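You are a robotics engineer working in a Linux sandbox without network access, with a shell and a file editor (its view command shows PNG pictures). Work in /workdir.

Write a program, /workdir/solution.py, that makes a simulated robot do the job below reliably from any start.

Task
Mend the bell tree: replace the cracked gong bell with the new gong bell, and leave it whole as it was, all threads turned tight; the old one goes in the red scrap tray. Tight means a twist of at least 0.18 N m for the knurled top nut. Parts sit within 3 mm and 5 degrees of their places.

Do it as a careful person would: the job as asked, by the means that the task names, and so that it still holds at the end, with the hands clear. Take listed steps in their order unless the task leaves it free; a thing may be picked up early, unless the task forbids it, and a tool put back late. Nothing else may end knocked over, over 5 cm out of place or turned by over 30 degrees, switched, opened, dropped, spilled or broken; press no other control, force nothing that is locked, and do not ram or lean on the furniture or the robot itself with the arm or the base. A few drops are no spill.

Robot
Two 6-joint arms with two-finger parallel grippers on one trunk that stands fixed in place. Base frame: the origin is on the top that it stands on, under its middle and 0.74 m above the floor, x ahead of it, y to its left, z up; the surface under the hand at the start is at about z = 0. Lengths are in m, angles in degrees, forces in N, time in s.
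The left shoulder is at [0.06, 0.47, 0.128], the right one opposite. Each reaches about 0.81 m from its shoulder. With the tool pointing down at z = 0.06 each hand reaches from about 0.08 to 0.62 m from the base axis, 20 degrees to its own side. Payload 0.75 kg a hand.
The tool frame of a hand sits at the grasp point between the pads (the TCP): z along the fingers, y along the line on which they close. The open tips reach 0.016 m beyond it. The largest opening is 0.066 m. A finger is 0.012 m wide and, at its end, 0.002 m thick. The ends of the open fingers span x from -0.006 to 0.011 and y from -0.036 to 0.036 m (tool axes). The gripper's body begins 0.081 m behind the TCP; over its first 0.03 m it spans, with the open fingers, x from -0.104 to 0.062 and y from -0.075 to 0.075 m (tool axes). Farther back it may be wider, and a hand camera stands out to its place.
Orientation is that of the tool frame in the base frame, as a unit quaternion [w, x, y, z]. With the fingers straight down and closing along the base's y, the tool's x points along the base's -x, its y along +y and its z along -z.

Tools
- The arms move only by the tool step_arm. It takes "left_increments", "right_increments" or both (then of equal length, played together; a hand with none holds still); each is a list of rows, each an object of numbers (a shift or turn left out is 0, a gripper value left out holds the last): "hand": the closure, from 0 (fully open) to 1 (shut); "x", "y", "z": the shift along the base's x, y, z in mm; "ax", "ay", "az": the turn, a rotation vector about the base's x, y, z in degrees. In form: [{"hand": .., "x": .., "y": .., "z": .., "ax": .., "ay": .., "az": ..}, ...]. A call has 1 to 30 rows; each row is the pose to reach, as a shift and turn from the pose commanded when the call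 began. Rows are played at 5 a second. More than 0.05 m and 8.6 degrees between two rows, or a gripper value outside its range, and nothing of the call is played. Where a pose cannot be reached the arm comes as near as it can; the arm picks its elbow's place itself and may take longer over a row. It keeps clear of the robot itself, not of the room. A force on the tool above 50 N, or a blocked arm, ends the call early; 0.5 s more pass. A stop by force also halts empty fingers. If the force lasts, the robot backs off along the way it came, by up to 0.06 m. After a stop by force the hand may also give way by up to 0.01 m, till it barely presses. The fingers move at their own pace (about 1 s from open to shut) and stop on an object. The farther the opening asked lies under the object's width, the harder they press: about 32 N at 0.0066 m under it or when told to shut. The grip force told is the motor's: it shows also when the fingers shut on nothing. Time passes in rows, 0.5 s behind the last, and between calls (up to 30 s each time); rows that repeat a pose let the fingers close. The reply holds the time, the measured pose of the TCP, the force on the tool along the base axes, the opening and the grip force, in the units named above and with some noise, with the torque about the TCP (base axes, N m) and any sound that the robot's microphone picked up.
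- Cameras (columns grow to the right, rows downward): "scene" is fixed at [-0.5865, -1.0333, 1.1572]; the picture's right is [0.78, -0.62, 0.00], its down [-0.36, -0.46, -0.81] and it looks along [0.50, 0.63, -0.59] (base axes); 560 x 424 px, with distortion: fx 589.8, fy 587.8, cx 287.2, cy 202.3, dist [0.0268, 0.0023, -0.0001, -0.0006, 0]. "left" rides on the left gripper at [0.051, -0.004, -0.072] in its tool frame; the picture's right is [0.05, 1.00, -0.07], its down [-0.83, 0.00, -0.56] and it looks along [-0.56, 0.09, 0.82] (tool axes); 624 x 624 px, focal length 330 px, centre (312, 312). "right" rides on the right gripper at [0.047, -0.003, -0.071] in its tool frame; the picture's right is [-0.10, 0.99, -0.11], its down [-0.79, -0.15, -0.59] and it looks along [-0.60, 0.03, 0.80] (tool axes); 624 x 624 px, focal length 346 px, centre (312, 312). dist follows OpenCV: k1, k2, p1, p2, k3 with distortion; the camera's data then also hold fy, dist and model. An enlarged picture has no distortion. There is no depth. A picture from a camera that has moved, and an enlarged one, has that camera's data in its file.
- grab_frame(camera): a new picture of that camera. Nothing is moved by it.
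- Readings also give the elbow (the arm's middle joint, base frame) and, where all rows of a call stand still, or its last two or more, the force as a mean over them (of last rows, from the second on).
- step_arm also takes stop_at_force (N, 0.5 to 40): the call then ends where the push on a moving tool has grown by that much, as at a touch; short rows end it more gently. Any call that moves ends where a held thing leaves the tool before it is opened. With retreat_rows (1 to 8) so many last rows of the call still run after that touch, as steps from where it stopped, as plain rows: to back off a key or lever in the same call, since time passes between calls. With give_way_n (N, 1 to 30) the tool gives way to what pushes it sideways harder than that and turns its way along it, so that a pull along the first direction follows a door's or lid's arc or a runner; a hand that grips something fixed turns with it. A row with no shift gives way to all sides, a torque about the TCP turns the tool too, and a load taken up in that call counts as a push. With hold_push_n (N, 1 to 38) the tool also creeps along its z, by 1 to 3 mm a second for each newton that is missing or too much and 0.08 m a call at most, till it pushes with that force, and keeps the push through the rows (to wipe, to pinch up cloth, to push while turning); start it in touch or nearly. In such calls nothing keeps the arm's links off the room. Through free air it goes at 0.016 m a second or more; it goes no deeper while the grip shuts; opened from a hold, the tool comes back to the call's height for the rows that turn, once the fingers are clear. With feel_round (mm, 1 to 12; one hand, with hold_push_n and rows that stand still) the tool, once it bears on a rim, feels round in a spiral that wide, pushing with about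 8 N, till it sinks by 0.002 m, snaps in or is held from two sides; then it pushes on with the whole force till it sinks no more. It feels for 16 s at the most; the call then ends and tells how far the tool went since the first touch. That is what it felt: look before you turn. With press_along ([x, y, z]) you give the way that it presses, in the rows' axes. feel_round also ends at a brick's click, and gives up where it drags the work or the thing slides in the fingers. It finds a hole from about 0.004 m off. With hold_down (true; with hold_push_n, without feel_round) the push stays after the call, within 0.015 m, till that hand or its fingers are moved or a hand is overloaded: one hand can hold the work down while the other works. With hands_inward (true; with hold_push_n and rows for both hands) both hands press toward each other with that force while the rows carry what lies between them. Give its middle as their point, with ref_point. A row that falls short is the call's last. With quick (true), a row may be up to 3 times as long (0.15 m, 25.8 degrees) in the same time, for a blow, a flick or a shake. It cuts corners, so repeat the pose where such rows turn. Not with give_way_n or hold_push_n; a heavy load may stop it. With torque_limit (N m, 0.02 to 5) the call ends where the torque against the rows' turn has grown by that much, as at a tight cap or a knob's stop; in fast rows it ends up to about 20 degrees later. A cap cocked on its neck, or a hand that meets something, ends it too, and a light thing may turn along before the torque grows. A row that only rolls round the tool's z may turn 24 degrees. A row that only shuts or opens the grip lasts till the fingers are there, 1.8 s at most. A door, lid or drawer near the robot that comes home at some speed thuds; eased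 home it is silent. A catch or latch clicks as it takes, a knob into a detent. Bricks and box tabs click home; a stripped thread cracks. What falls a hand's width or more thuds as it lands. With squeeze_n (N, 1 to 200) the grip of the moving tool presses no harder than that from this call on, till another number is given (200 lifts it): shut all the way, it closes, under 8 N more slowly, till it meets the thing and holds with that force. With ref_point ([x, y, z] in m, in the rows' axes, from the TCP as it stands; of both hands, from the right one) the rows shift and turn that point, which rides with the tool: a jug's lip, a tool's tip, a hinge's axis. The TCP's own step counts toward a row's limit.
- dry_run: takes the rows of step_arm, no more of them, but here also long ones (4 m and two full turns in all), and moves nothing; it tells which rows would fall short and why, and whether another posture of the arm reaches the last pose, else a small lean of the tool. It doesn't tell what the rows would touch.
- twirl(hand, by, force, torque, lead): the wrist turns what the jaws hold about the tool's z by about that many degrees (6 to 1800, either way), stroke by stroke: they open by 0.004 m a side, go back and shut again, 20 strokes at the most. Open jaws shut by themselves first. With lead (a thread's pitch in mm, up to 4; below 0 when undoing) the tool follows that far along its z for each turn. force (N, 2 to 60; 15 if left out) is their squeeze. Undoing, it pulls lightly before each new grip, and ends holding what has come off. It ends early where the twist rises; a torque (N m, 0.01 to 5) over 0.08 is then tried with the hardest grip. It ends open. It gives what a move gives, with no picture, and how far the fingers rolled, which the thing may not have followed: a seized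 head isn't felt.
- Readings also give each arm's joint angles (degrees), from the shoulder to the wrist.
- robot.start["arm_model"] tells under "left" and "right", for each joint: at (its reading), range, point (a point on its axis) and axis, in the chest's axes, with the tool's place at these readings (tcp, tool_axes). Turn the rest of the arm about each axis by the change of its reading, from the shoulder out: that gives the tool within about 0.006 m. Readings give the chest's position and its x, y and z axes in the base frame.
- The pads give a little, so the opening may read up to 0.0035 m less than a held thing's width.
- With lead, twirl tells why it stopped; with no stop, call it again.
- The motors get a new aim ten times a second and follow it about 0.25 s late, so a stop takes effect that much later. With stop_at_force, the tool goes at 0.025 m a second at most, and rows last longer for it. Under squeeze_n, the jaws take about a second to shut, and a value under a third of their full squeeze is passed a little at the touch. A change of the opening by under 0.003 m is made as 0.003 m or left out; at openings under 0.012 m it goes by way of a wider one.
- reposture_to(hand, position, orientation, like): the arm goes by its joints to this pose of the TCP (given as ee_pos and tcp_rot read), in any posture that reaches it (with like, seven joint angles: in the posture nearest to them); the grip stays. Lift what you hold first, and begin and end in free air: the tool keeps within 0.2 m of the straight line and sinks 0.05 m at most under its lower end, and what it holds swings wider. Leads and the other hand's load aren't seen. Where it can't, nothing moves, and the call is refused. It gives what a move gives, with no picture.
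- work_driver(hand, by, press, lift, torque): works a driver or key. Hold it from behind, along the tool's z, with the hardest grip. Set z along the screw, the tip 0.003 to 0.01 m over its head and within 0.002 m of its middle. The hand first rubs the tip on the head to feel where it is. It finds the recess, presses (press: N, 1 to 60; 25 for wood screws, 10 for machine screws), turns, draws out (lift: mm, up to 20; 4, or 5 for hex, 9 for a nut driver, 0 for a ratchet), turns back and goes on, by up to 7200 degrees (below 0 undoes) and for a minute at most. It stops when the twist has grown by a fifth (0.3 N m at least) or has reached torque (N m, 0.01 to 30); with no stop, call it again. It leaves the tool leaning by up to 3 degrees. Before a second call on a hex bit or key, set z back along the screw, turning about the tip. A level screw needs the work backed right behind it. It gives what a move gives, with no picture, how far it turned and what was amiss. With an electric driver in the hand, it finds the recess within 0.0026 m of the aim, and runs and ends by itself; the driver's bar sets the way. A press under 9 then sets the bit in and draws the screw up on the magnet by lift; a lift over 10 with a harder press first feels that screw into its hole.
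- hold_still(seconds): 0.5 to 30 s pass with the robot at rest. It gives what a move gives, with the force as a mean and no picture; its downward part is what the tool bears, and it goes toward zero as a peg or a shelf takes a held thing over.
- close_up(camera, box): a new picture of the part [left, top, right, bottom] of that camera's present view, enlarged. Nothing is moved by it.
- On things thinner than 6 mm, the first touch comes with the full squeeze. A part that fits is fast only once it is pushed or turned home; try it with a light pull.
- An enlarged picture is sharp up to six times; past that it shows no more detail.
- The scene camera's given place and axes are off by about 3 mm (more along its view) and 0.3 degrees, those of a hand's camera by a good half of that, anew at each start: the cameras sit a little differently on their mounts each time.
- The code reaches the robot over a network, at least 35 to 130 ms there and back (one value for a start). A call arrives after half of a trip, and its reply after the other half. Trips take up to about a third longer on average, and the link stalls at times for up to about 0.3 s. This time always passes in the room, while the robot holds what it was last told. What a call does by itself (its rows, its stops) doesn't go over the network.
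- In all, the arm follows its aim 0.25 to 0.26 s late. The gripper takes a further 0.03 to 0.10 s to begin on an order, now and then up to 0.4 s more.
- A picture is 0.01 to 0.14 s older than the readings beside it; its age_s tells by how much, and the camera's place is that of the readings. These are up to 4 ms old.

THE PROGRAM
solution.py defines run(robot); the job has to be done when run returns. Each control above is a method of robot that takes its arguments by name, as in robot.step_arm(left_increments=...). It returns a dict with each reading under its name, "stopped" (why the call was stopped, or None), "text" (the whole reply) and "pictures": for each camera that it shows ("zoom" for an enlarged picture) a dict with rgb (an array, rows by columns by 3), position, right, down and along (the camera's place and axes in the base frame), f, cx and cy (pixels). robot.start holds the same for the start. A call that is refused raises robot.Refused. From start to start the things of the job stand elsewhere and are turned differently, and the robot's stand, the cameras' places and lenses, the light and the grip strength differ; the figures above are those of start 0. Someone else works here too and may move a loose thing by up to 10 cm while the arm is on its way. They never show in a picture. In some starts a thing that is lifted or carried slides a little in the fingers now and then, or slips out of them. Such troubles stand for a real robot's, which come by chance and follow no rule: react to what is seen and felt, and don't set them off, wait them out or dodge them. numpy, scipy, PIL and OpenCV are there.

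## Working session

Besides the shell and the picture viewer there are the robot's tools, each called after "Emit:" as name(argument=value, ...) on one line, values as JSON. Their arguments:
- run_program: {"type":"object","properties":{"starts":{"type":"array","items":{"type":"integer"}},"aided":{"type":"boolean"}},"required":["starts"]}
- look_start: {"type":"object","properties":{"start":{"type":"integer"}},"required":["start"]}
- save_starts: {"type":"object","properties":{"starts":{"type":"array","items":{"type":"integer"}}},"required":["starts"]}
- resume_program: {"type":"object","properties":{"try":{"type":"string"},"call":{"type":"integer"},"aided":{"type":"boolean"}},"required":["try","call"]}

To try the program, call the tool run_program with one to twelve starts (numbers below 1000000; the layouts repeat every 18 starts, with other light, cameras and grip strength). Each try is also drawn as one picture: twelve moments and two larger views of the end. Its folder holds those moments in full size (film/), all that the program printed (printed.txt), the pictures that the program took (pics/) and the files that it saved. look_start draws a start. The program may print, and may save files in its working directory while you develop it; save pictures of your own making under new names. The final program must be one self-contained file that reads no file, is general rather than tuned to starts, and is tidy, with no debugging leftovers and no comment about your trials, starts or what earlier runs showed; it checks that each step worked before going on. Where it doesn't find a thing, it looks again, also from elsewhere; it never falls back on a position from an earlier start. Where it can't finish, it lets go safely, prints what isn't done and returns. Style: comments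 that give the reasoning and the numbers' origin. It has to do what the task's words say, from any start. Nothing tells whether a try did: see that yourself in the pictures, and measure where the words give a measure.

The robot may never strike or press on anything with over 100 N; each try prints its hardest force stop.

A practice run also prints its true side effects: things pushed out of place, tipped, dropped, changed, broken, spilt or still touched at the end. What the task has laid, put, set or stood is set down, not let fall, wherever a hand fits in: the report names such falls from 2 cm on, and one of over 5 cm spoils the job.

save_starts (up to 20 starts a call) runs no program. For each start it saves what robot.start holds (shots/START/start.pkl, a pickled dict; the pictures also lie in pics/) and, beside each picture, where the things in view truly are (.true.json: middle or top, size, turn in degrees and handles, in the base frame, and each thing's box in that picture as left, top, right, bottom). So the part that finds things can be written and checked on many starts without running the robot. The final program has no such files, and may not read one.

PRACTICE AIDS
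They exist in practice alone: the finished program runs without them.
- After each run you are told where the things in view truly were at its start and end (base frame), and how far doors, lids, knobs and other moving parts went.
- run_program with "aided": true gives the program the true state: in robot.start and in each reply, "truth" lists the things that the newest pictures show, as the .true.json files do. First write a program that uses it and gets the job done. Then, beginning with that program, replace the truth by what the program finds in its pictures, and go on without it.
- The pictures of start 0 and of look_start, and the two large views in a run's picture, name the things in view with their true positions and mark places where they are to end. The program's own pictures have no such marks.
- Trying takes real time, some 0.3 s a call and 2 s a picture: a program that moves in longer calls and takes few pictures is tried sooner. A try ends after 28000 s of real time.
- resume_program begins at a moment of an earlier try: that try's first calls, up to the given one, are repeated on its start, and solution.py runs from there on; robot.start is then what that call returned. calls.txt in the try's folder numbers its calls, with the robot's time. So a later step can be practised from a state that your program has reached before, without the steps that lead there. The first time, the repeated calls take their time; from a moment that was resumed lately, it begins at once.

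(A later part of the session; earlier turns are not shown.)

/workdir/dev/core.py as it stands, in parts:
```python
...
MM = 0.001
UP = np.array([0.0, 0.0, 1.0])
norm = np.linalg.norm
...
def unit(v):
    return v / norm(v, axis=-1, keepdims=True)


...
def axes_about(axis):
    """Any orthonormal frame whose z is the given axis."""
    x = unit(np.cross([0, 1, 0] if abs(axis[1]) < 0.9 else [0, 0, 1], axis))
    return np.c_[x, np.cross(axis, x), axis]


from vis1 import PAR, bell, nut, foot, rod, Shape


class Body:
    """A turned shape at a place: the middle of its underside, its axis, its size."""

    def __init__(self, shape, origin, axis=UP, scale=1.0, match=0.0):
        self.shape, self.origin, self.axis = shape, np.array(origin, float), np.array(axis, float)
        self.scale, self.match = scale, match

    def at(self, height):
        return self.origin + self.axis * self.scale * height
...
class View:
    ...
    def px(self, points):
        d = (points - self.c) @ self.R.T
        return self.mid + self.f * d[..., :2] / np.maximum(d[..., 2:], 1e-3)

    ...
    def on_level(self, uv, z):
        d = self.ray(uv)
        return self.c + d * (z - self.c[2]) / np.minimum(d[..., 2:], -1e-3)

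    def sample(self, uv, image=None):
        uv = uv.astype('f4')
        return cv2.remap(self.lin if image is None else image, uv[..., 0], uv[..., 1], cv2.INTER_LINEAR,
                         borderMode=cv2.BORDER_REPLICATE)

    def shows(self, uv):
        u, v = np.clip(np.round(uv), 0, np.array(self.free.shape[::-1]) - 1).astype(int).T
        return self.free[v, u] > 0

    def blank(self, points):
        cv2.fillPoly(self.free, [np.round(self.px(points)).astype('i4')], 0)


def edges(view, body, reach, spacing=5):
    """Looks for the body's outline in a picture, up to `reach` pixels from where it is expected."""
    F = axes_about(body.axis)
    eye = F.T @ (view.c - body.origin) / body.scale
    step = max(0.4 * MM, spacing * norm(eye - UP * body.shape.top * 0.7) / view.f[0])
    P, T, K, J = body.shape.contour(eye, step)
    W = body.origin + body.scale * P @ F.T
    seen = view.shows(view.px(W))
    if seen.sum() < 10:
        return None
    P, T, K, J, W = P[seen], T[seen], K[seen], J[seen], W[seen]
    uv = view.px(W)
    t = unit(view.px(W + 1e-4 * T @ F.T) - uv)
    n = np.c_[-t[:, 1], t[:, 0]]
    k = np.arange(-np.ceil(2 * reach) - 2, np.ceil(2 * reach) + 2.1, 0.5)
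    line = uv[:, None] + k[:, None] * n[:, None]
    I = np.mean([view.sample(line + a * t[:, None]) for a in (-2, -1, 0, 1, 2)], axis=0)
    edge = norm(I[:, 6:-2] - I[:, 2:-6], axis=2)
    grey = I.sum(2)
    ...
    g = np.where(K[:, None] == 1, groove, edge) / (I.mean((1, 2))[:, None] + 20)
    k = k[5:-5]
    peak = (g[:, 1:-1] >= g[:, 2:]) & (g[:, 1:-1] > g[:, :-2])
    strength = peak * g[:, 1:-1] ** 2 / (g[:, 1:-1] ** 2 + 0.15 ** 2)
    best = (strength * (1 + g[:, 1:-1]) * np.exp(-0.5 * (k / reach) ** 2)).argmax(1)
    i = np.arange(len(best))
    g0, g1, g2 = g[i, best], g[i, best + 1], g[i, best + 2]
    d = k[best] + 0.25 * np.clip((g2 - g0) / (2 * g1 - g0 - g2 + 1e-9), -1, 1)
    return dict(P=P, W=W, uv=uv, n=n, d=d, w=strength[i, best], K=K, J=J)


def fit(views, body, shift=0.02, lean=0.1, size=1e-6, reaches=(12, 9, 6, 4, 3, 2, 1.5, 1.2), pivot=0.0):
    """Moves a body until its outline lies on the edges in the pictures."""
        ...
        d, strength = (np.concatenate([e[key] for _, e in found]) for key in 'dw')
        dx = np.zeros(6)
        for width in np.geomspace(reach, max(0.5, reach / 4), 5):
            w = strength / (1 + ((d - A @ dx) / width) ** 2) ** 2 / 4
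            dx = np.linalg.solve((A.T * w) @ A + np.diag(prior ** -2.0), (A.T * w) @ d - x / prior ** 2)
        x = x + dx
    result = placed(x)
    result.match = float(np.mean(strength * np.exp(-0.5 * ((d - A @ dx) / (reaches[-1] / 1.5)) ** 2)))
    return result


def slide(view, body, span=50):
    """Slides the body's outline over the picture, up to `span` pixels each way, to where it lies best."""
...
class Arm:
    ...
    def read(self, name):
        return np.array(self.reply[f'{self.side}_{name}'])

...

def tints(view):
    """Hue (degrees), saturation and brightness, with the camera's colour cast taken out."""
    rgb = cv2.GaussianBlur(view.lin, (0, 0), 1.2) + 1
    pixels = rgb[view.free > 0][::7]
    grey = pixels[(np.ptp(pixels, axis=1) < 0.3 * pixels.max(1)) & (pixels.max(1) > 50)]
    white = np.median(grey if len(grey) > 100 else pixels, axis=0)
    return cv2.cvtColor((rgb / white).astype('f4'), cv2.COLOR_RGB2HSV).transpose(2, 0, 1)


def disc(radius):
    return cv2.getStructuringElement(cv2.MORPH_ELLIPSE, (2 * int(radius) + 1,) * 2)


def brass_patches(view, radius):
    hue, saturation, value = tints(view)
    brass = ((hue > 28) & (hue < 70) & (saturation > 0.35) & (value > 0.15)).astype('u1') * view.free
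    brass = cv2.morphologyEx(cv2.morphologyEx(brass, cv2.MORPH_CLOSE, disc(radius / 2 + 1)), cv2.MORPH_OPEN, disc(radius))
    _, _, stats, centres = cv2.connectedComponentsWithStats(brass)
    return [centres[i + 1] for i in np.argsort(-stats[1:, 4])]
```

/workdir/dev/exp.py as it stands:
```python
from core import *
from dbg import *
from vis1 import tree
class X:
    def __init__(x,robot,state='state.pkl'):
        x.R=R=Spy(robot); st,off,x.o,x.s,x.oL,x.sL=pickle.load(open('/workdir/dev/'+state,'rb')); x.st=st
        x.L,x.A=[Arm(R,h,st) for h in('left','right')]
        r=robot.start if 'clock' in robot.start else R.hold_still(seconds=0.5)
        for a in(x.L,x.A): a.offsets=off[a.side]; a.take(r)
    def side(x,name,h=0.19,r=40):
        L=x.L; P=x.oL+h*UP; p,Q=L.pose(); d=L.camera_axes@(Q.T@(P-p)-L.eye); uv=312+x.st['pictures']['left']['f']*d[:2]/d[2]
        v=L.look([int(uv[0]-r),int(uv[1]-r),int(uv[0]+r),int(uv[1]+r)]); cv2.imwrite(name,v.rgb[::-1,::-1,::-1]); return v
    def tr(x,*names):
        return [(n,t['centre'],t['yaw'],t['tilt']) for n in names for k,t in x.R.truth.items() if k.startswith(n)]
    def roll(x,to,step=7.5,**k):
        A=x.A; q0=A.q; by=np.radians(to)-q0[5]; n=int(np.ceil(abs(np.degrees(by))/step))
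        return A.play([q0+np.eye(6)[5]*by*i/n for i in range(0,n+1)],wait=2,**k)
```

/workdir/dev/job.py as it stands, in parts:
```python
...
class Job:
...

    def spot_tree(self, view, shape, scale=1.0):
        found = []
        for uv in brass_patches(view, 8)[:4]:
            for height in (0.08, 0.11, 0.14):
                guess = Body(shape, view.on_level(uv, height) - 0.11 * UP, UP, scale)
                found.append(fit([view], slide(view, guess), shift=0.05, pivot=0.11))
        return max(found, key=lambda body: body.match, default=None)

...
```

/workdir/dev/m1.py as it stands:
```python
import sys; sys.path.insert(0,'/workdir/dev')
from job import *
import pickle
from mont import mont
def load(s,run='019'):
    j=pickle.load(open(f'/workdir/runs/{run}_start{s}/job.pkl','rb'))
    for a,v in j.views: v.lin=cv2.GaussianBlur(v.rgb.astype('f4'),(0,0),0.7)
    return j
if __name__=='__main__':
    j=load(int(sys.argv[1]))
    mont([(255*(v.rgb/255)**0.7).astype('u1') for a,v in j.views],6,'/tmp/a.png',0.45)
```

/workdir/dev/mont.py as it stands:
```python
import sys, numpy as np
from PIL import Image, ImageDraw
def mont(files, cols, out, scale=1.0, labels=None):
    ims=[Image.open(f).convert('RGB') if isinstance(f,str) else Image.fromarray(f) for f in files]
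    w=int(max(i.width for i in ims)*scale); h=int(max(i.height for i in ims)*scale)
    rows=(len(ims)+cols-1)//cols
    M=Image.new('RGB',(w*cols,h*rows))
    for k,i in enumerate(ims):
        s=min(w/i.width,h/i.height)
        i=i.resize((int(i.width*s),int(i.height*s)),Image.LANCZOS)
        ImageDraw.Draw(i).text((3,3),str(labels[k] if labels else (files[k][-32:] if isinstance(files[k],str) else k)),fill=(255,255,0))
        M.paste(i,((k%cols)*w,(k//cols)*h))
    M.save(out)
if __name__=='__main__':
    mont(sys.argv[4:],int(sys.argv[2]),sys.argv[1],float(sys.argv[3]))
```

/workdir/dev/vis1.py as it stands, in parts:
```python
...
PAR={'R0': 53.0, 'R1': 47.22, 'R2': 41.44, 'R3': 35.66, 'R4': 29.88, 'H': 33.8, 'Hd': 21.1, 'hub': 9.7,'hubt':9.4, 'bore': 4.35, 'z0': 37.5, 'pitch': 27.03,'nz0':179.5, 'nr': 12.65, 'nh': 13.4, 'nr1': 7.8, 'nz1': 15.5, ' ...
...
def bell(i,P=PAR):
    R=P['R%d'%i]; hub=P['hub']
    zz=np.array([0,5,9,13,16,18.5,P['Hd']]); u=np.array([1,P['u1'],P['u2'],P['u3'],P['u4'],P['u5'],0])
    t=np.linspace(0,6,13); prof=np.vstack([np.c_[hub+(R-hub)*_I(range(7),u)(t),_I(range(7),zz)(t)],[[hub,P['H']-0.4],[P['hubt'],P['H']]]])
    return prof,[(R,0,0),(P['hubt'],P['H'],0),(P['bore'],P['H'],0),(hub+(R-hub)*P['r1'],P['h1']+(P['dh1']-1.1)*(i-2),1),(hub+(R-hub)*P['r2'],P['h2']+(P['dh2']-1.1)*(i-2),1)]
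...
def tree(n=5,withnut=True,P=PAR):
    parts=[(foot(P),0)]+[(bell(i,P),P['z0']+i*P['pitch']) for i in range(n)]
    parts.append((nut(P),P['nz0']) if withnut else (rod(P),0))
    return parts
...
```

View /tmp/a.png

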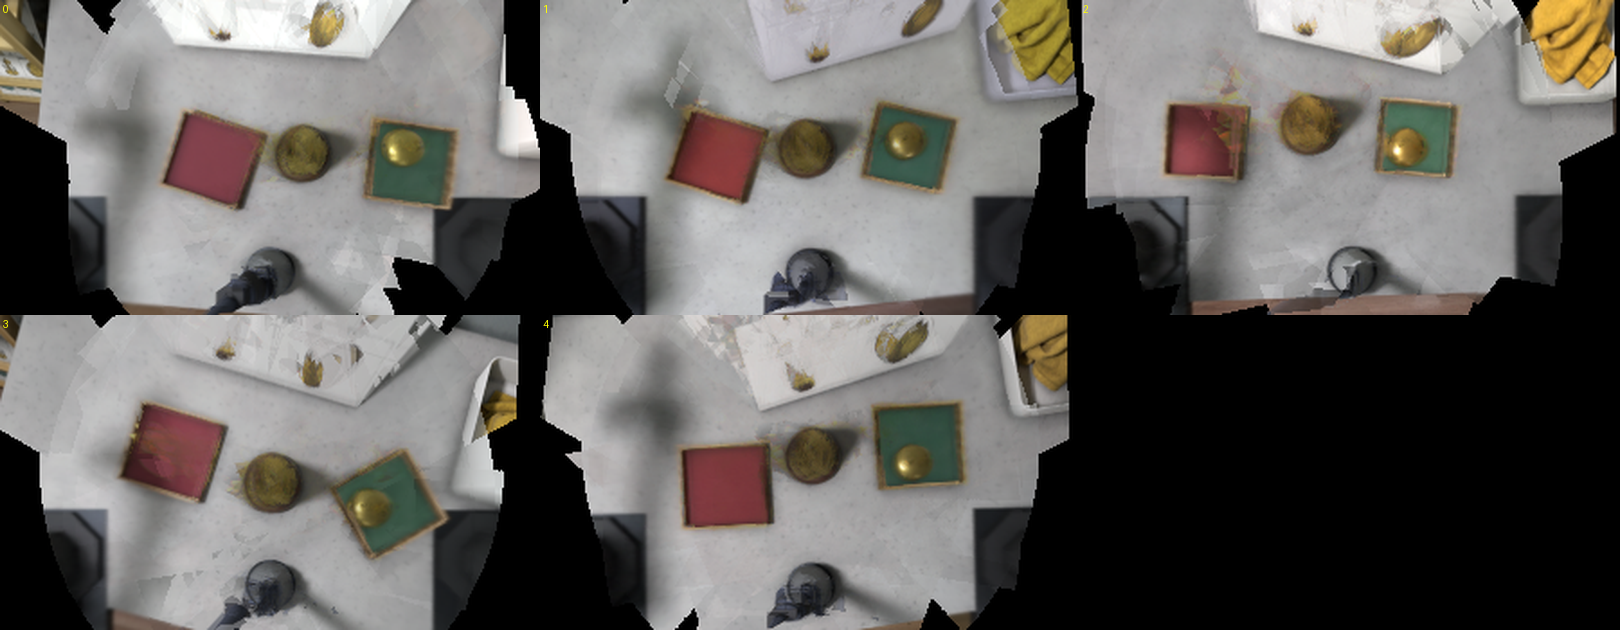

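View /tmp/b.png

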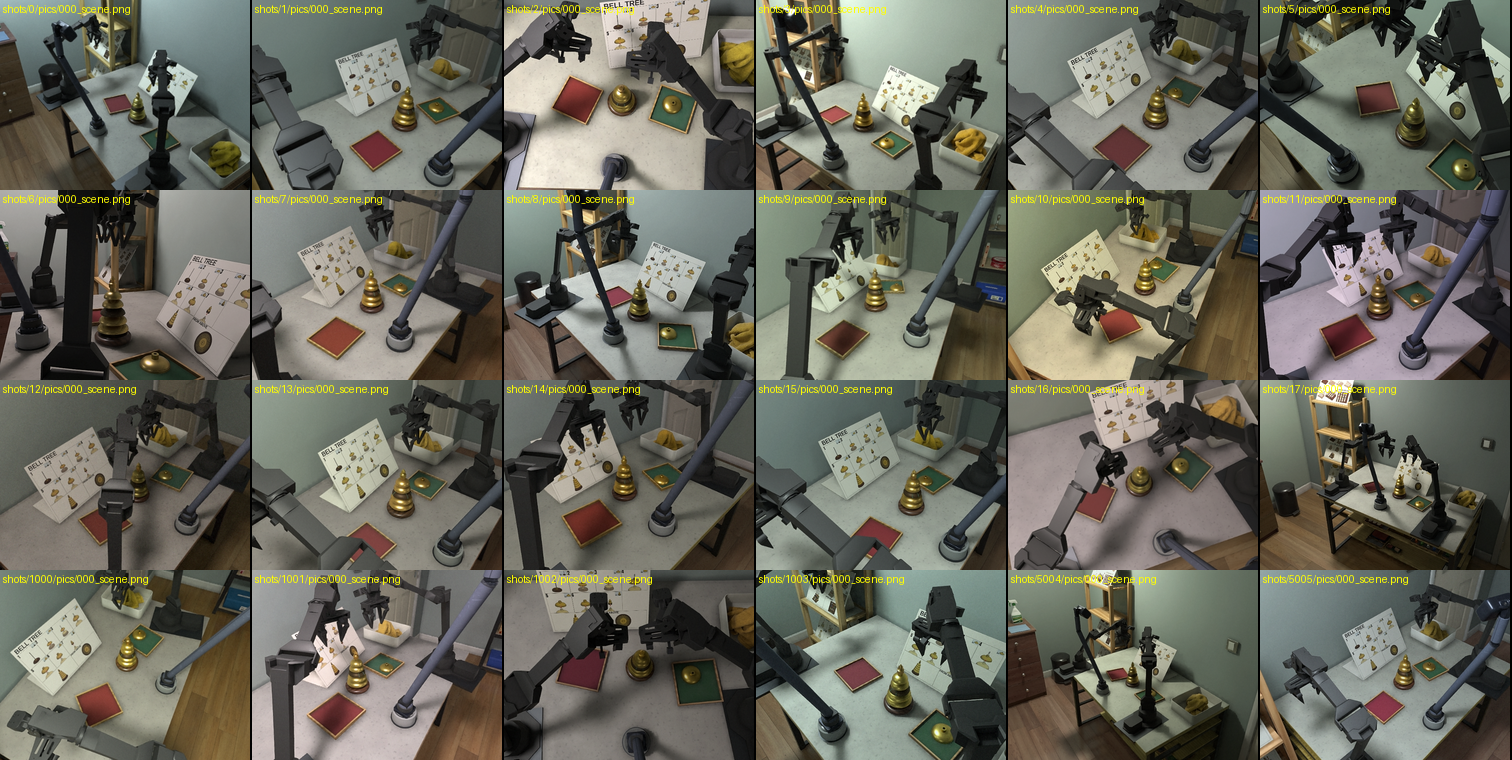

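```bash
cd /workdir && cat dev/e8.py dev/e9.py dev/e10.py; python3 -c "
import pickle
s=pickle.load(open('shots/0/start.pkl','rb')); print(s['arm_model']['right']); print([k for k in s])"
```

```text
import sys; sys.path.insert(0,'/workdir/dev')
from exp import *
def run(robot):
    x=X(robot); A,R,o,s=x.A,x.R,x.o,x.s
    z=0.1852; A.rows([{}]*3)
    for i in range(9):
        g=o+UP*(s*z+0.0166)
        A.grip(0.05); x.roll(75); R0=A.pose()[1]; R.log(A.settle(g,turn(np.cross(R0[:,2],-UP))@R0))
        A.grip(0)
        x.roll(-75,push=-1*UP)
        z0=A.pose()[0][2]
        A.relax(push=4.5*UP,wait=4); up=A.pose()[0][2]-z0
        v=A.look(); b=fit([v],Body(Shape(tree(5,False)),o,UP,s)); n=fit([v],Body(Shape([(nut(),0)]),A.pose()[0]-0.016*UP,UP,s),lean=0.01); draw(v,[b,n],f't{i}.jpg')
        z=(n.origin-b.origin)[2]/s
        R.log('tree',(b.at(.18)-o)*1000,b.axis*57,'nut',(n.origin-o)*1000/s,z,'tcp',(A.pose()[0]-g)*1000,'up',up,x.tr('knurl','bell tree'))
        x.side(f's{i}.jpg',r=30)
        if up>0.003 and z>0.190: break
    A.move(g+0.04*UP,step=0.005); x.side('rod.png',r=52); x.side('rod2.png',h=0.185,r=20)
import sys; sys.path.insert(0,'/workdir/dev')
from exp import *
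def run(robot):
    x=X(robot); A,R,o,s=x.A,x.R,x.o,x.s; rng=np.random.default_rng(0)
    A.rows([dict(z=15*i,hand=0) for i in (1,2,3,4)]); A.rows([dict(x=25*i,y=-15*i) for i in (1,2,3,4)]); A.rows([dict(z=-15*i) for i in (1,2,3,3,3)])
    c=np.zeros(3); rec=[]
    def note(tag,d): rec.append((tag,c.copy(),A.q.copy(),np.r_[A.reply.get('right_mean force',A.read('ft_force')),A.read('wrist_torque')],A.reply['clock']))
    for size,n in [(0.003,1),(0.03,1),(0.1,1),(0.3,1),(1,1),(3,1),(8,1),(0.12,4),(1,4),(8,4),(8,12)]:
        for i in range(24):
            d=unit(unit(rng.normal(size=3))-c/max(size,1)*0.5)*size; c+=d
            A.rows([dict(zip('xyz',(d*j/n).tolist())) for j in range(1,n+1)]); note((size,n,0),d)
            A.call('hold_still',seconds=0.6); note((size,n,1),d)
            A.call('hold_still',seconds=1.5); note((size,n,2),d)
    pickle.dump(rec,open('rec.pkl','wb'))
import sys; sys.path.insert(0,'/workdir/dev')
from exp import *
def run(robot):
    x=X(robot); A,R,o,s=x.A,x.R,x.o,x.s; T=Shape(tree(5,False)); N=Shape([(nut(),0)])
    A.rows([{}]*3); p=A.pose()[0]; Q=A.facing(p); A.move(p,Q,wait=2)
    def see(name):
        v=A.look(); b=fit([v],Body(T,o,UP,s)); n=fit([v],Body(N,A.pose()[0]-0.016*UP,UP,s),lean=0.03,pivot=.007); draw(v,[b,n],name+'.jpg'); p,Q=A.pose(v.q)
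        R.log(name,'tree',(b.at(.189)-o)*1000,b.axis*57,'nut',(n.origin-o)*1000,n.axis*57,'inhand',Q.T@(n.origin-p)*1000,x.tr('knurl','bell tree')); x.side(name+'s.jpg',r=30)
        return b,n,Q.T@(n.origin-p)
    b,n,h=see('a'); top=b.at(.189)
    g=top-Q@h
    A.move(g+0.006*UP,Q,step=0.005); R.log(A.settle(g+0.003*UP,Q,point=h)); see('b')
    A.move(g-0.008*UP,Q,step=0.001,wait=3); R.log('sunk',(A.pose()[0]-g)*1000); b,n,h=see('c')
    def tz(): return np.mean([A.rows([{}]) and A.torques()[5] for i in range(5)])
    x.roll(160,push=-4*UP); R.log('tz',tz()); b,n,h=see('d')
    for i in range(6):
        g=n.origin+UP*0.015
        A.grip(0.05); x.roll(-150); R0=A.pose()[1]; R.log(A.settle(g,turn(np.cross(R0[:,2],-UP))@R0))
        A.grip(0)
        x.roll(150,push=-4*UP,torque_limit=0.15); R.log('tz',tz()); b,n,h=see(f't{i}')
{'at': [49.18, -0.14, 0.0, 71.22, 0.0, 109.85, 48.96], 'range': [[-175.0, 175.0], [-104.0, 70.0], [0.0, 0.0], [2.0, 178.0], [-175.0, 175.0], [-105.0, 126.0], [-175.0, 175.0]], 'point': [[0.06, -0.47, -0.048], [0.06, -0.47, 0.0], [0.06, -0.47, 0.0], [0.0984, -0.4255, 0.3002], [0.2221, -0.2823, 0.365], [0.284, -0.2107, 0.3974], [0.2828, -0.212, 0.2927]], 'axis': [[0.0, 0.0, 1.0], [-0.7568, 0.6537, 0.0], [0.0, 0.0, 0.0], [-0.7568, 0.6537, 0.0], [0.6184, 0.7159, 0.3242], [-0.7568, 0.6537, 0.0], [-0.0107, -0.0123, -0.9999]], 'slides': [False, False, False, False, False, False, False], 'tcp': [0.2819, -0.2132, 0.1977], 'tool_axes': [[-0.9999, -0.0029, 0.0099], [-0.0031, 0.9999, -0.0123], [-0.0099, -0.0123, -0.9999]]}
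['stopped', 'text', 'clock', 'left_ee_pos', 'left_tcp_rot', 'left_ft_force', 'left_wrist_torque', 'left_gripper_width', 'left_grip_force', 'left_joint angles', 'left_elbow', 'right_ee_pos', 'right_tcp_rot', 'right_ft_force', 'right_wrist_torque', 'right_gripper_width', 'right_grip_force', 'right_joint angles', 'right_elbow', 'chest position', 'chest axes', 'pictures', 'arm_model']
```

```bash
cd /workdir && mkdir -p dev/old && cp dev/*.py dev/old/ && python3 - <<'E'
s=open('dev/core.py').read()
shapes='''def bell(size):
    """Outline of a bell, from the largest (0) to the smallest (4)."""
    flare = 43.3 - 5.78 * size
    dome = PchipInterpolator(range(7), [(1, 0), (0.981, 5), (0.901, 9), (0.767, 13), (0.598, 16), (0.383, 18.5), (0, 21.1)])
    profile = np.r_[dome(np.linspace(0, 6, 13)) * [flare, 1] + [9.7, 0], [(9.7, 33.4), (9.4, 33.8)]]
    return profile, [(9.7 + flare, 0, EDGE), (9.4, 33.8, EDGE), (4.35, 33.8, EDGE),
                     (9.7 + 0.986 * flare, 3.8, GROOVE), (9.7 + 0.935 * flare, 7.46, GROOVE)]


EDGE, GROOVE = 0, 1
NUT = ([(12.65, 0), (12.65, 13.4), (7.8, 15.5), (5.95, 18.4), (8.8, 23.2), (8.8, 27.1), (3.9, 33), (1.45, 38.7)],
       [(12.65, 0, EDGE), (12.65, 13.4, EDGE), (1.45, 38.7, EDGE)])
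FOOT = ([(61.2, 0), (62.7, 3.2), (62.7, 13), (61.2, 16.3), (52, 18), (49.1, 23)], [])
ROD = ([(3.9, 20), (3.9, 187.3), (2.85, 189)], [(2.85, 189, EDGE)])
ROD_TIP = 189 * MM


class Shape:
    """Outlines stacked on one axis, given as pairs of outline and height."""

    def __init__(self, stack):
        profiles = [np.array(profile) * MM + [0, z] for (profile, _), z in stack]
        self.circles = [(r * MM, h * MM + z, kind) for (_, circles), z in stack for r, h, kind in circles]
        ends = np.ravel([profile[[0, -1], 1] for profile in profiles])
        self.top = ends.max()
        self.z = np.unique(np.r_[np.arange(ends.min(), self.top, 1.5 * MM), ends])
        self.r = np.max([np.interp(self.z, profile[:, 1], profile[:, 0], 0, 0) for profile in profiles], axis=0)
        skin = []
        for profile in profiles:
            sides = np.diff(profile, axis=0)
            slopes = np.arctan2(-sides[:, 0], sides[:, 1])
            for corner, side, slope, following in zip(profile, sides, slopes, np.r_[slopes[1:], slopes[-1]]):
                skin += [(*(corner + t * side), slope) for t in np.linspace(0, 1, int(norm(side) / (0.3 * MM)) + 2)]
                skin += [(*(corner + side), angle) for angle in np.arange(slope, following, 0.004)]
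        self.skin = np.array(skin)

    def contour(self, eye, step):
        """Points of the lines that show from `eye`, about `step` apart, with their tangents and kinds."""
        r, z, slope = self.skin.T
        cosine = (r - np.tan(slope) * (eye[2] - z)) / max(norm(eye[:2]), 1e-6)
        grazed = np.abs(cosine) < 1
        angle = np.arctan2(eye[1], eye[0]) + np.outer([1, -1], np.arccos(cosine[grazed])).ravel()
        r, z, slope = np.tile(self.skin[grazed], (2, 1)).T
        points = ring(r, z, angle)
        keep = np.unique(np.round(points / step), axis=0, return_index=True)[1]
        lines = [(points[keep], np.cross(ring(np.cos(slope), np.sin(slope), angle), eye - points)[keep], np.full(len(keep), EDGE))]
        for r, z, kind in self.circles:
            angle = np.linspace(0, 2 * np.pi, max(8, int(2 * np.pi * r / step)), endpoint=False)
            lines.append((ring(r, z, angle), ring(1, 0, angle + np.pi / 2), np.full(len(angle), kind)))
        points, tangents, kinds = map(np.concatenate, zip(*lines))
        shown = ~self.hides(points, eye)
        return points[shown], unit(tangents[shown]), kinds[shown]

    def hides(self, points, eye):
        t = (self.z - points[:, 2:]) / (eye[2] - points[:, 2:] + 1e-9)
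        x, y = (points[:, [i]] + t * (eye[i] - points[:, [i]]) for i in (0, 1))
        return ((t > 1e-4) & (t < 1) & (np.hypot(x, y) < self.r - 0.3 * MM)).any(1)


def ring(r, z, angle):
    return np.stack(np.broadcast_arrays(r * np.cos(angle), r * np.sin(angle), z), -1)
'''
s=s.replace("from vis1 import PAR, bell, nut, foot, rod, Shape\n",shapes)
s=s.replace("P, T, K, J = body","P, T, K = body").replace("P, T, K, J, W = P[seen], T[seen], K[seen], J[seen], W[seen]","T, K, W = T[seen], K[seen], W[seen]").replace("dict(P=P, W=W, uv=uv, n=n, d=d, w=strength[i, best], K=K, J=J)","dict(W=W, uv=uv, n=n, d=d, w=strength[i, best], K=K, shown=seen.mean())")
s=s.replace("""        self.scale, self.match = scale, match

""","""        self.scale, self.match, self.shown = scale, 0.0, 0.0

    def moved(self, p, R=np.eye(3)):
        return Body(self.shape, p + R @ self.origin, R @ self.axis, self.scale)

    def hull(self, margin=0.0):
        points = ring(self.shape.r[:, None] * self.scale + margin, self.shape.z[:, None] * self.scale, np.arange(32) * np.pi / 16)
        return self.origin + points.reshape(-1, 3) @ axes_about(self.axis).T

""").replace("scale=1.0, match=0.0):","scale=1.0):")
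s=s.replace("""    return result
""","""    result.shown = max(e['shown'] for _, e in found)
    return result
""")
s=s.replace("""

def edges(view""","""
    def cover(self, body):
        cv2.fillConvexPoly(self.free, cv2.convexHull(np.round(self.px(body.hull(1.5 * MM))).astype('i4')), 0)


def edges(view""")
open('dev/core.py','w').write(s)
E
cat > dev/m3.py <<'E'
import sys; sys.path.insert(0,'/workdir/dev')
import core, vis1, job
from m1 import *
from core import *
import dbg,time
T=Shape([(FOOT,0)]+[(bell(i),(37.5+27.03*i)*MM) for i in range(5)]+[(NUT,.179)])
B=Shape([(bell(2),0)])
for s in (0,1,2,3,8,11):
    j=load(s)
    for k in (0,11,9,10,20,21):
        if k>=len(j.views): continue
        a,v=j.views[k]; t=time.time(); r=[]
        for uv in brass_patches(v,8)[:4]:
            for h in (0.08,0.11,0.14):
                g=Body(T,v.on_level(uv,h)-0.11*UP)
                if norm(g.origin)>0.8: continue
                b=fit([v],slide(v,g),shift=0.05,pivot=.11); r.append((round(b.match,2),round(b.shown,2),*np.round(b.origin*1000).astype(int).tolist(),round(np.degrees(np.arccos(b.axis[2])))))
        print(s,k,'T',[tuple(map(float,x)) for x in sorted(r)[::-1][:4]],round(time.time()-t,1))
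        r=[]
        for uv in brass_patches(v,8)[:5]:
            g=Body(B,v.on_level(uv,0.012)-0.012*UP,UP,j.tree.scale if j.tree else 1)
            if norm(g.origin)>0.8: continue
            b=fit([v],slide(v,g,20),pivot=.01); r.append((round(b.match,2),round(b.shown,2),*np.round(b.origin*1000).astype(int).tolist(),round(np.degrees(np.arccos(b.axis[2])))))
        print('     B',[tuple(map(float,x)) for x in sorted(r)[::-1][:3]])
E
cd dev && python3 m3.py | sed 's/\.0\([,)]\)/\1/g'
```

```text
0 0 T [(0.41, 1, 260, -68, -8, 0), (0.27, 1, 248, -92, 3, 4), (0.15, 1, 232, -129, 19, 4), (0.13, 0.38, 189, -271, -16, 11)] 1.3
     B [(0.33, 0.55, 274, -285, -4, 1), (0.23, 1, 548, 574, -38, 2), (0.16, 1, 284, -25, 19, 4)]
0 11 T [(0.34, 1, 261, -78, -9, 4), (0.32, 1, 250, -40, 0, 8), (0.23, 1, 233, 14, 10, 4), (0.15, 0.93, 478, -35, 40, 10)] 1.6
     B [(0.23, 1, 547, -140, 15, 2), (0.22, 1, 280, -155, 19, 3)]
0 9 T [(0.4, 1, 260, -68, -9, 0), (0.26, 1, 246, -89, 10, 4), (0.2, 0.91, 242, -98, 32, 5), (0.19, 1, 558, 489, -14, 3)] 1.6
     B [(0.4, 1, 272, -286, 1, 2), (0.21, 1, 243, -51, -12, 5)]
0 10 T [(0.43, 0.9, 259, -67, -7, 0), (0.43, 0.9, 259, -67, -7, 0), (0.43, 0.9, 259, -67, -7, 0), (0.15, 1, 772, -18, -6, 7)] 2.2
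     B [(0.31, 0.86, 273, -286, 1, 3), (0.27, 1, 512, -74, 5, 0), (0.12, 1, 256, -13, 8, 1)]
0 20 T [(0.42, 1, 260, -75, -9, 0), (0.32, 1, 246, -36, 7, 4), (0.27, 1, 239, -23, 12, 7), (0.27, 0.28, 12, 5, 12, 5)] 2.0
     B [(0.4, 0.44, 533, -123, 4, 2), (0.29, 1, 295, -141, 0, 3), (0.07, 0.93, -107, -31, -15, 2)]
0 21 T [(0.24, 0.35, 263, 7, 26, 7), (0.24, 0.33, 261, 16, 41, 9), (0.23, 0.37, 264, -1, 11, 4), (0.15, 1, 596, 127, 62, 6)] 1.9
     B [(0.19, 0.69, 274, -48, 7, 2), (0.14, 1, 546, 539, -9, 2), (0.14, 1, 539, 90, 8, 1)]
1 0 T [(0.5, 1, 265, -138, -26, 5), (0.31, 1, 249, -156, -13, 2), (0.29, 1, 248, -157, -13, 4), (0.17, 0.54, 501, -292, -25, 7)] 1.0
     B [(0.2, 1, 496, -267, 10, 4), (0.2, 1, 285, -119, 37, 4), (0.14, 0.62, 273, -319, 2, 1)]
2 0 T [(0.46, 1, 268, 5, -8, 0), (0.31, 1, 255, -27, 2, 4), (0.17, 1, 236, -84, 18, 8), (0.15, 0.3, 515, -231, -10, 10)] 1.7
     B [(0.41, 1, 285, -208, -2, 1), (0.34, 0.36, 544, -207, 9, 2), (0.17, 1, 295, 66, 24, 6)]
2 11 T [(0.34, 1, 270, 8, -9, 3), (0.28, 1, 255, 44, 1, 4), (0.19, 1, 239, 82, 13, 3), (0.13, 1, 403, -402, -94, 7)] 1.0
     B [(0.25, 1, 294, -64, -1, 2)]
2 9 T [(0.44, 1, 268, 6, -7, 0), (0.44, 1, 268, 6, -7, 0), (0.27, 1, 249, -25, 13, 3), (0.22, 0.6, 448, 583, -2, 4)] 2.0
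     B [(0.46, 1, 285, -206, -4, 1), (0.21, 1, 295, 56, 14, 3), (0.15, 0.51, 519, -181, 4, 1)]
2 10 T [(0.33, 0.66, 271, -36, 14, 5), (0.3, 0.62, 270, 7, -8, 10), (0.24, 0.76, 275, -75, 23, 1), (0.15, 1, 477, -197, 55, 7)] 1.9
     B [(0.42, 1, 287, -208, -4, 3), (0.27, 0.74, 275, 36, 20, 3), (0.26, 1, 548, -198, 2, 1)]
2 20 T [(0.41, 1, 268, 11, -8, 0), (0.41, 1, 268, 11, -8, 0), (0.26, 1, 248, 47, 8, 6), (0.12, 1, 381, -295, -38, 7)] 0.9
     B [(0.23, 1, 495, -593, -16, 2), (0.23, 1, 313, -63, 9, 2)]
2 21 T [(0.47, 0.46, 269, 12, -7, 0), (0.47, 0.45, 269, 12, -8, 0), (0.46, 0.46, 270, 14, -4, 1), (0.36, 0.48, 269, 10, -8, 3)] 1.9
     B [(0.19, 1, 263, 16, -6, 2), (0.16, 1, 248, 16, -2, 1), (0.16, 0.77, 265, -63, -9, 1)]
3 0 T [(0.45, 1, 316, 79, 3, 0), (0.45, 1, 316, 79, 3, 0), (0.24, 1, 292, 18, 21, 1), (0.14, 1, 258, -157, -70, 5)] 1.5
     B [(0.5, 1, 273, -120, 0, 1), (0.43, 0.42, 493, -81, 11, 3), (0.27, 1, 328, 163, -30, 3)]
3 11 T [(0.46, 0.85, 317, 97, 3, 0), (0.46, 0.84, 317, 97, 3, 0), (0.21, 0.88, 289, 129, 19, 5), (0.11, 1, 503, -399, -57, 4)] 1.4
     B [(0.4, 1, 269, -107, 7, 1), (0.21, 0.83, 367, 44, 4, 0)]
3 9 T [(0.43, 1, 316, 82, 5, 0), (0.43, 1, 316, 81, 5, 0), (0.28, 1, 286, 31, 27, 1), (0.18, 0.83, 506, 605, 4, 2)] 1.6
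     B [(0.47, 0.97, 274, -119, -1, 1), (0.22, 1, 379, 167, 13, 1)]
3 10 T [(0.16, 0.98, 450, -433, -6, 3), (0.15, 1, 271, -174, -16, 1), (0.15, 1, 269, -188, -20, 5), (0.14, 1, 686, -13, 10, 8)] 1.9
     B [(0.42, 1, 273, -120, -3, 5), (0.23, 1, 509, -99, 4, 4), (0.21, 1, 492, -480, 0, 1)]
3 20 T [(0.34, 0.6, 320, 94, 6, 12), (0.28, 0.69, 295, 115, 28, 6), (0.28, 0.69, 294, 115, 29, 6), (0.27, 0.69, 292, 116, 32, 6)] 1.8
     B [(0.29, 1, 267, -107, 8, 4), (0.27, 0.63, 310, 71, -1, 2), (0.24, 0.59, 327, 114, 11, 3)]
3 21 T [(0.47, 0.56, 321, 98, 3, 0), (0.33, 0.6, 322, 95, 4, 11), (0.25, 0.64, 320, 117, 18, 5), (0.15, 1, 521, 43, -19, 2)] 1.9
     B [(0.19, 0.95, 301, 91, 5, 4), (0.14, 1, 671, -56, 4, 0), (0.13, 1, 662, 50, -3, 1)]
8 0 T [(0.43, 1, 224, -14, 11, 0), (0.28, 1, 237, 30, 2, 6), (0.26, 1, 214, -45, 16, 2), (0.24, 0.15, 174, -269, 33, 7)] 0.9
     B [(0.27, 0.45, 171, -214, 9, 2), (0.22, 1, 239, 87, 12, 3)]
8 11 T [(0.43, 1, 224, 7, 10, 0), (0.35, 1, 225, 4, 10, 3), (0.27, 1, 217, 38, 17, 4), (0.26, 1, 236, -38, 0, 2)] 1.8
     B [(0.27, 0.84, 486, -126, 7, 2), (0.23, 1, 238, -12, -11, 5), (0.23, 0.75, 516, 65, 1, 1)]
8 9 T [(0.41, 1, 223, -13, 13, 0), (0.28, 1, 239, 25, -4, 4), (0.28, 1, 212, -39, 28, 4), (0.17, 0.42, 121, -267, 62, 9)] 1.1
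     B [(0.44, 1, 172, -213, 8, 1), (0.17, 1, 253, 55, -1, 1)]
8 10 T [(0.28, 0.71, 237, -58, 43, 7), (0.28, 0.69, 229, -14, 11, 10), (0.24, 0.69, 231, -42, 28, 7), (0.2, 0.46, 240, -312, 52, 12)] 1.3
     B [(0.27, 0.67, 448, -54, 5, 3), (0.24, 0.57, 193, -188, 10, 2), (0.21, 0.89, 230, 37, 13, 2)]
8 20 T [(0.43, 1, 224, 5, 12, 0), (0.29, 1, 240, -31, -3, 2), (0.25, 1, 213, 37, 27, 1), (0.18, 1, 231, -40, -63, 6)] 1.3
     B [(0.47, 1, 172, -206, 7, 1), (0.25, 1, 359, -658, 45, 3), (0.21, 1, 261, -67, -7, 2)]
8 21 T [(0.22, 0.48, 240, 74, 40, 6), (0.21, 0.41, 236, 29, 17, 11), (0.2, 0.41, 239, -14, -32, 7), (0.18, 0.63, 520, 626, -46, 12)] 1.7
     B [(0.17, 0.67, 247, -1, -3, 2), (0.15, 0.96, 489, 622, -1, 1), (0.13, 1, 671, 73, 1, 0)]
11 0 T [(0.47, 1, 290, 3, -13, 0), (0.32, 1, 274, -27, -3, 4), (0.22, 0.3, 499, -202, 9, 5), (0.19, 1, 251, -80, 14, 8)] 1.9
     B [(0.41, 1, 271, -221, 2, 4), (0.3, 0.75, 539, -169, 12, 3), (0.24, 1, 341, 79, 12, 0)]
11 11 T [(0.54, 1, 291, -11, -13, 0), (0.54, 1, 290, -11, -13, 0), (0.53, 1, 291, -11, -13, 0), (0.33, 1, 273, 23, -3, 4)] 1.4
     B [(0.51, 1, 272, -210, 7, 1), (0.24, 1, 315, -85, 6, 3)]
11 9 T [(0.46, 1, 290, 1, -13, 0), (0.46, 1, 290, 1, -13, 0), (0.27, 1, 264, -39, 13, 2), (0.25, 0.18, 503, -195, 10, 6)] 1.9
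     B [(0.45, 1, 271, -220, 3, 2), (0.32, 0.46, 529, -172, 6, 1), (0.17, 1, 324, 44, 4, 2)]
11 10 T [(0.4, 0.37, 293, -26, 21, 3), (0.39, 0.38, 295, -34, 34, 5), (0.39, 0.37, 294, -31, 30, 5), (0.17, 1, 455, -175, 57, 5)] 1.9
     B [(0.43, 1, 272, -220, 3, 1), (0.28, 0.82, 263, 4, -6, 2), (0.21, 1, 524, -161, -1, 2)]
11 20 T [(0.51, 1, 290, -11, -13, 0), (0.51, 1, 290, -11, -14, 0), (0.27, 1, 266, 28, 5, 6), (0.23, 1, 289, -5, -3, 4)] 1.8
     B [(0.5, 1, 272, -215, 5, 1), (0.31, 0.72, 544, -195, -6, 1), (0.29, 1, 334, -74, 26, 4)]
11 21 T [(0.6, 0.32, 286, -6, -5, 2), (0.58, 0.32, 286, -1, 5, 4), (0.54, 0.3, 286, 7, 21, 7)] 0.4
     B [(0.22, 1, 277, -6, -6, 3)]
```

```bash
cd /workdir && cat >> dev/core.py <<'E'


class Plan:
    """The table seen from above, pieced together from the hand cameras' pictures."""

    CELL = 3 * MM

    def __init__(self, views, tree):
        self.places = np.stack(np.meshgrid(np.arange(-0.1, 0.6, self.CELL), np.arange(-0.6, 0.6, self.CELL),
                                           tree.origin[2] + 3 * MM, indexing='ij'), -1)[:, :, 0]
        layers = np.sort([self.flatten(view, [tree]) for view in views], axis=0)
        middle = np.isfinite(layers).sum(0, keepdims=True) // 2
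        self.rgb = np.nan_to_num(np.take_along_axis(layers, middle, 0)[0])

    def flatten(self, view, standing):
        colours, free = view.colours(), view.free.copy()
        for body in standing:
            view.cover(body)
        uv = view.px(self.places)
        seen = view.shows(uv) & (unit(self.places - view.c)[..., 2] < -0.5)
        view.free = free
        return np.where(seen[..., None], view.sample(uv, colours), np.nan)

    def renew(self, view, standing, spot):
        layer = self.flatten(view, standing)
        fresh = np.isfinite(layer[..., 0]) & (self.distance(spot) < 0.22)
        self.rgb[fresh] = layer[fresh]

    def distance(self, spot):
        return norm((self.places - spot)[..., :2], axis=-1)

    def room(self, ground):
        """For each cell, how far the ground of this kind reaches all round it."""
        hue, saturation, value = tints(self.rgb)
        if ground == 'red':
            mask = ((hue > 320) | (hue < 16)) & (saturation > 0.3) & (value > 0.15)
        elif ground == 'green':
            mask = (hue > 100) & (hue < 200) & (saturation > 0.2)
        else:
            level = np.log(value + 0.05)
            rough = cv2.morphologyEx(level, cv2.MORPH_GRADIENT, disc(1)) > 0.14
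            mask = (saturation < 0.2) & (value > 0.35) & ~rough
        mask = cv2.morphologyEx(mask.astype('u1'), cv2.MORPH_CLOSE, disc(ground != 'bare'))
        return cv2.distanceTransform(np.pad(mask, 1), cv2.DIST_L2, 5)[1:-1, 1:-1] * self.CELL

    def best(self, merit):
        return self.places[np.unravel_index(merit.argmax(), merit.shape)].copy()
E
python3 - <<'E'
s=open('/workdir/dev/core.py').read()
a=s.index('def tints(view):'); b=s.index('def disc(')
s=s[:a]+'''def tints(rgb):
    """Hue (degrees), saturation and brightness."""
    return cv2.cvtColor(rgb.astype('f4'), cv2.COLOR_RGB2HSV).transpose(2, 0, 1)


'''+s[b:]
s=s.replace("hue, saturation, value = tints(view)","hue, saturation, value = tints(view.colours())")
s=s.replace("""    def blank(self, points):""",'''    def colours(self):
        """The picture relative to the grey of the table, which takes out the camera's cast and exposure."""
        rgb = cv2.GaussianBlur(self.lin, (0, 0), 1.2) + 1
        pixels = rgb[self.free > 0][::7]
        grey = pixels[(np.ptp(pixels, axis=1) < 0.3 * pixels.max(1)) & (pixels.max(1) > 50)]
        return rgb / np.median(grey if len(grey) > 100 else pixels, axis=0)

    def blank(self, points):''')
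s=s.replace("""        u, v = np.clip(np.round(uv), 0, np.array(self.free.shape[::-1]) - 1).astype(int).T
        return self.free[v, u] > 0""","""        uv = np.clip(np.round(uv), 0, np.array(self.free.shape[::-1]) - 1).astype(int)
        return self.free[uv[..., 1], uv[..., 0]] > 0""")
open('/workdir/dev/core.py','w').write(s)
E
cat > dev/m2.py <<'E'
from m1 import *
from core import *
out=[]
for s in (0,2,3,8,11):
    j=load(s); P=Plan([v for a,v in j.views],j.tree)
    out.append(np.clip(P.rgb*160,0,255).astype('u1')[::-1,::-1])
    m=np.stack([P.room(k) for k in('red','green','bare')],-1)
    out.append(np.clip((m>0)*80+(m>0.05)*100,0,255).astype('u1')[::-1,::-1]); print(P.best(m[...,0]),m.max((0,1)))
mont(out,4,'/tmp/a.png',1.1)
E
cd dev && python3 m2.py
```

```text
[ 0.25  0.12 -0.  ] [0.08 0.04 0.13]
[ 0.25  0.21 -0.01] [0.08 0.03 0.14]
[ 0.28  0.33 -0.01] [0.07 0.04 0.12]
[0.3  0.21 0.  ] [0.08 0.04 0.13]
[ 0.22  0.19 -0.  ] [0.09 0.05 0.13]
```

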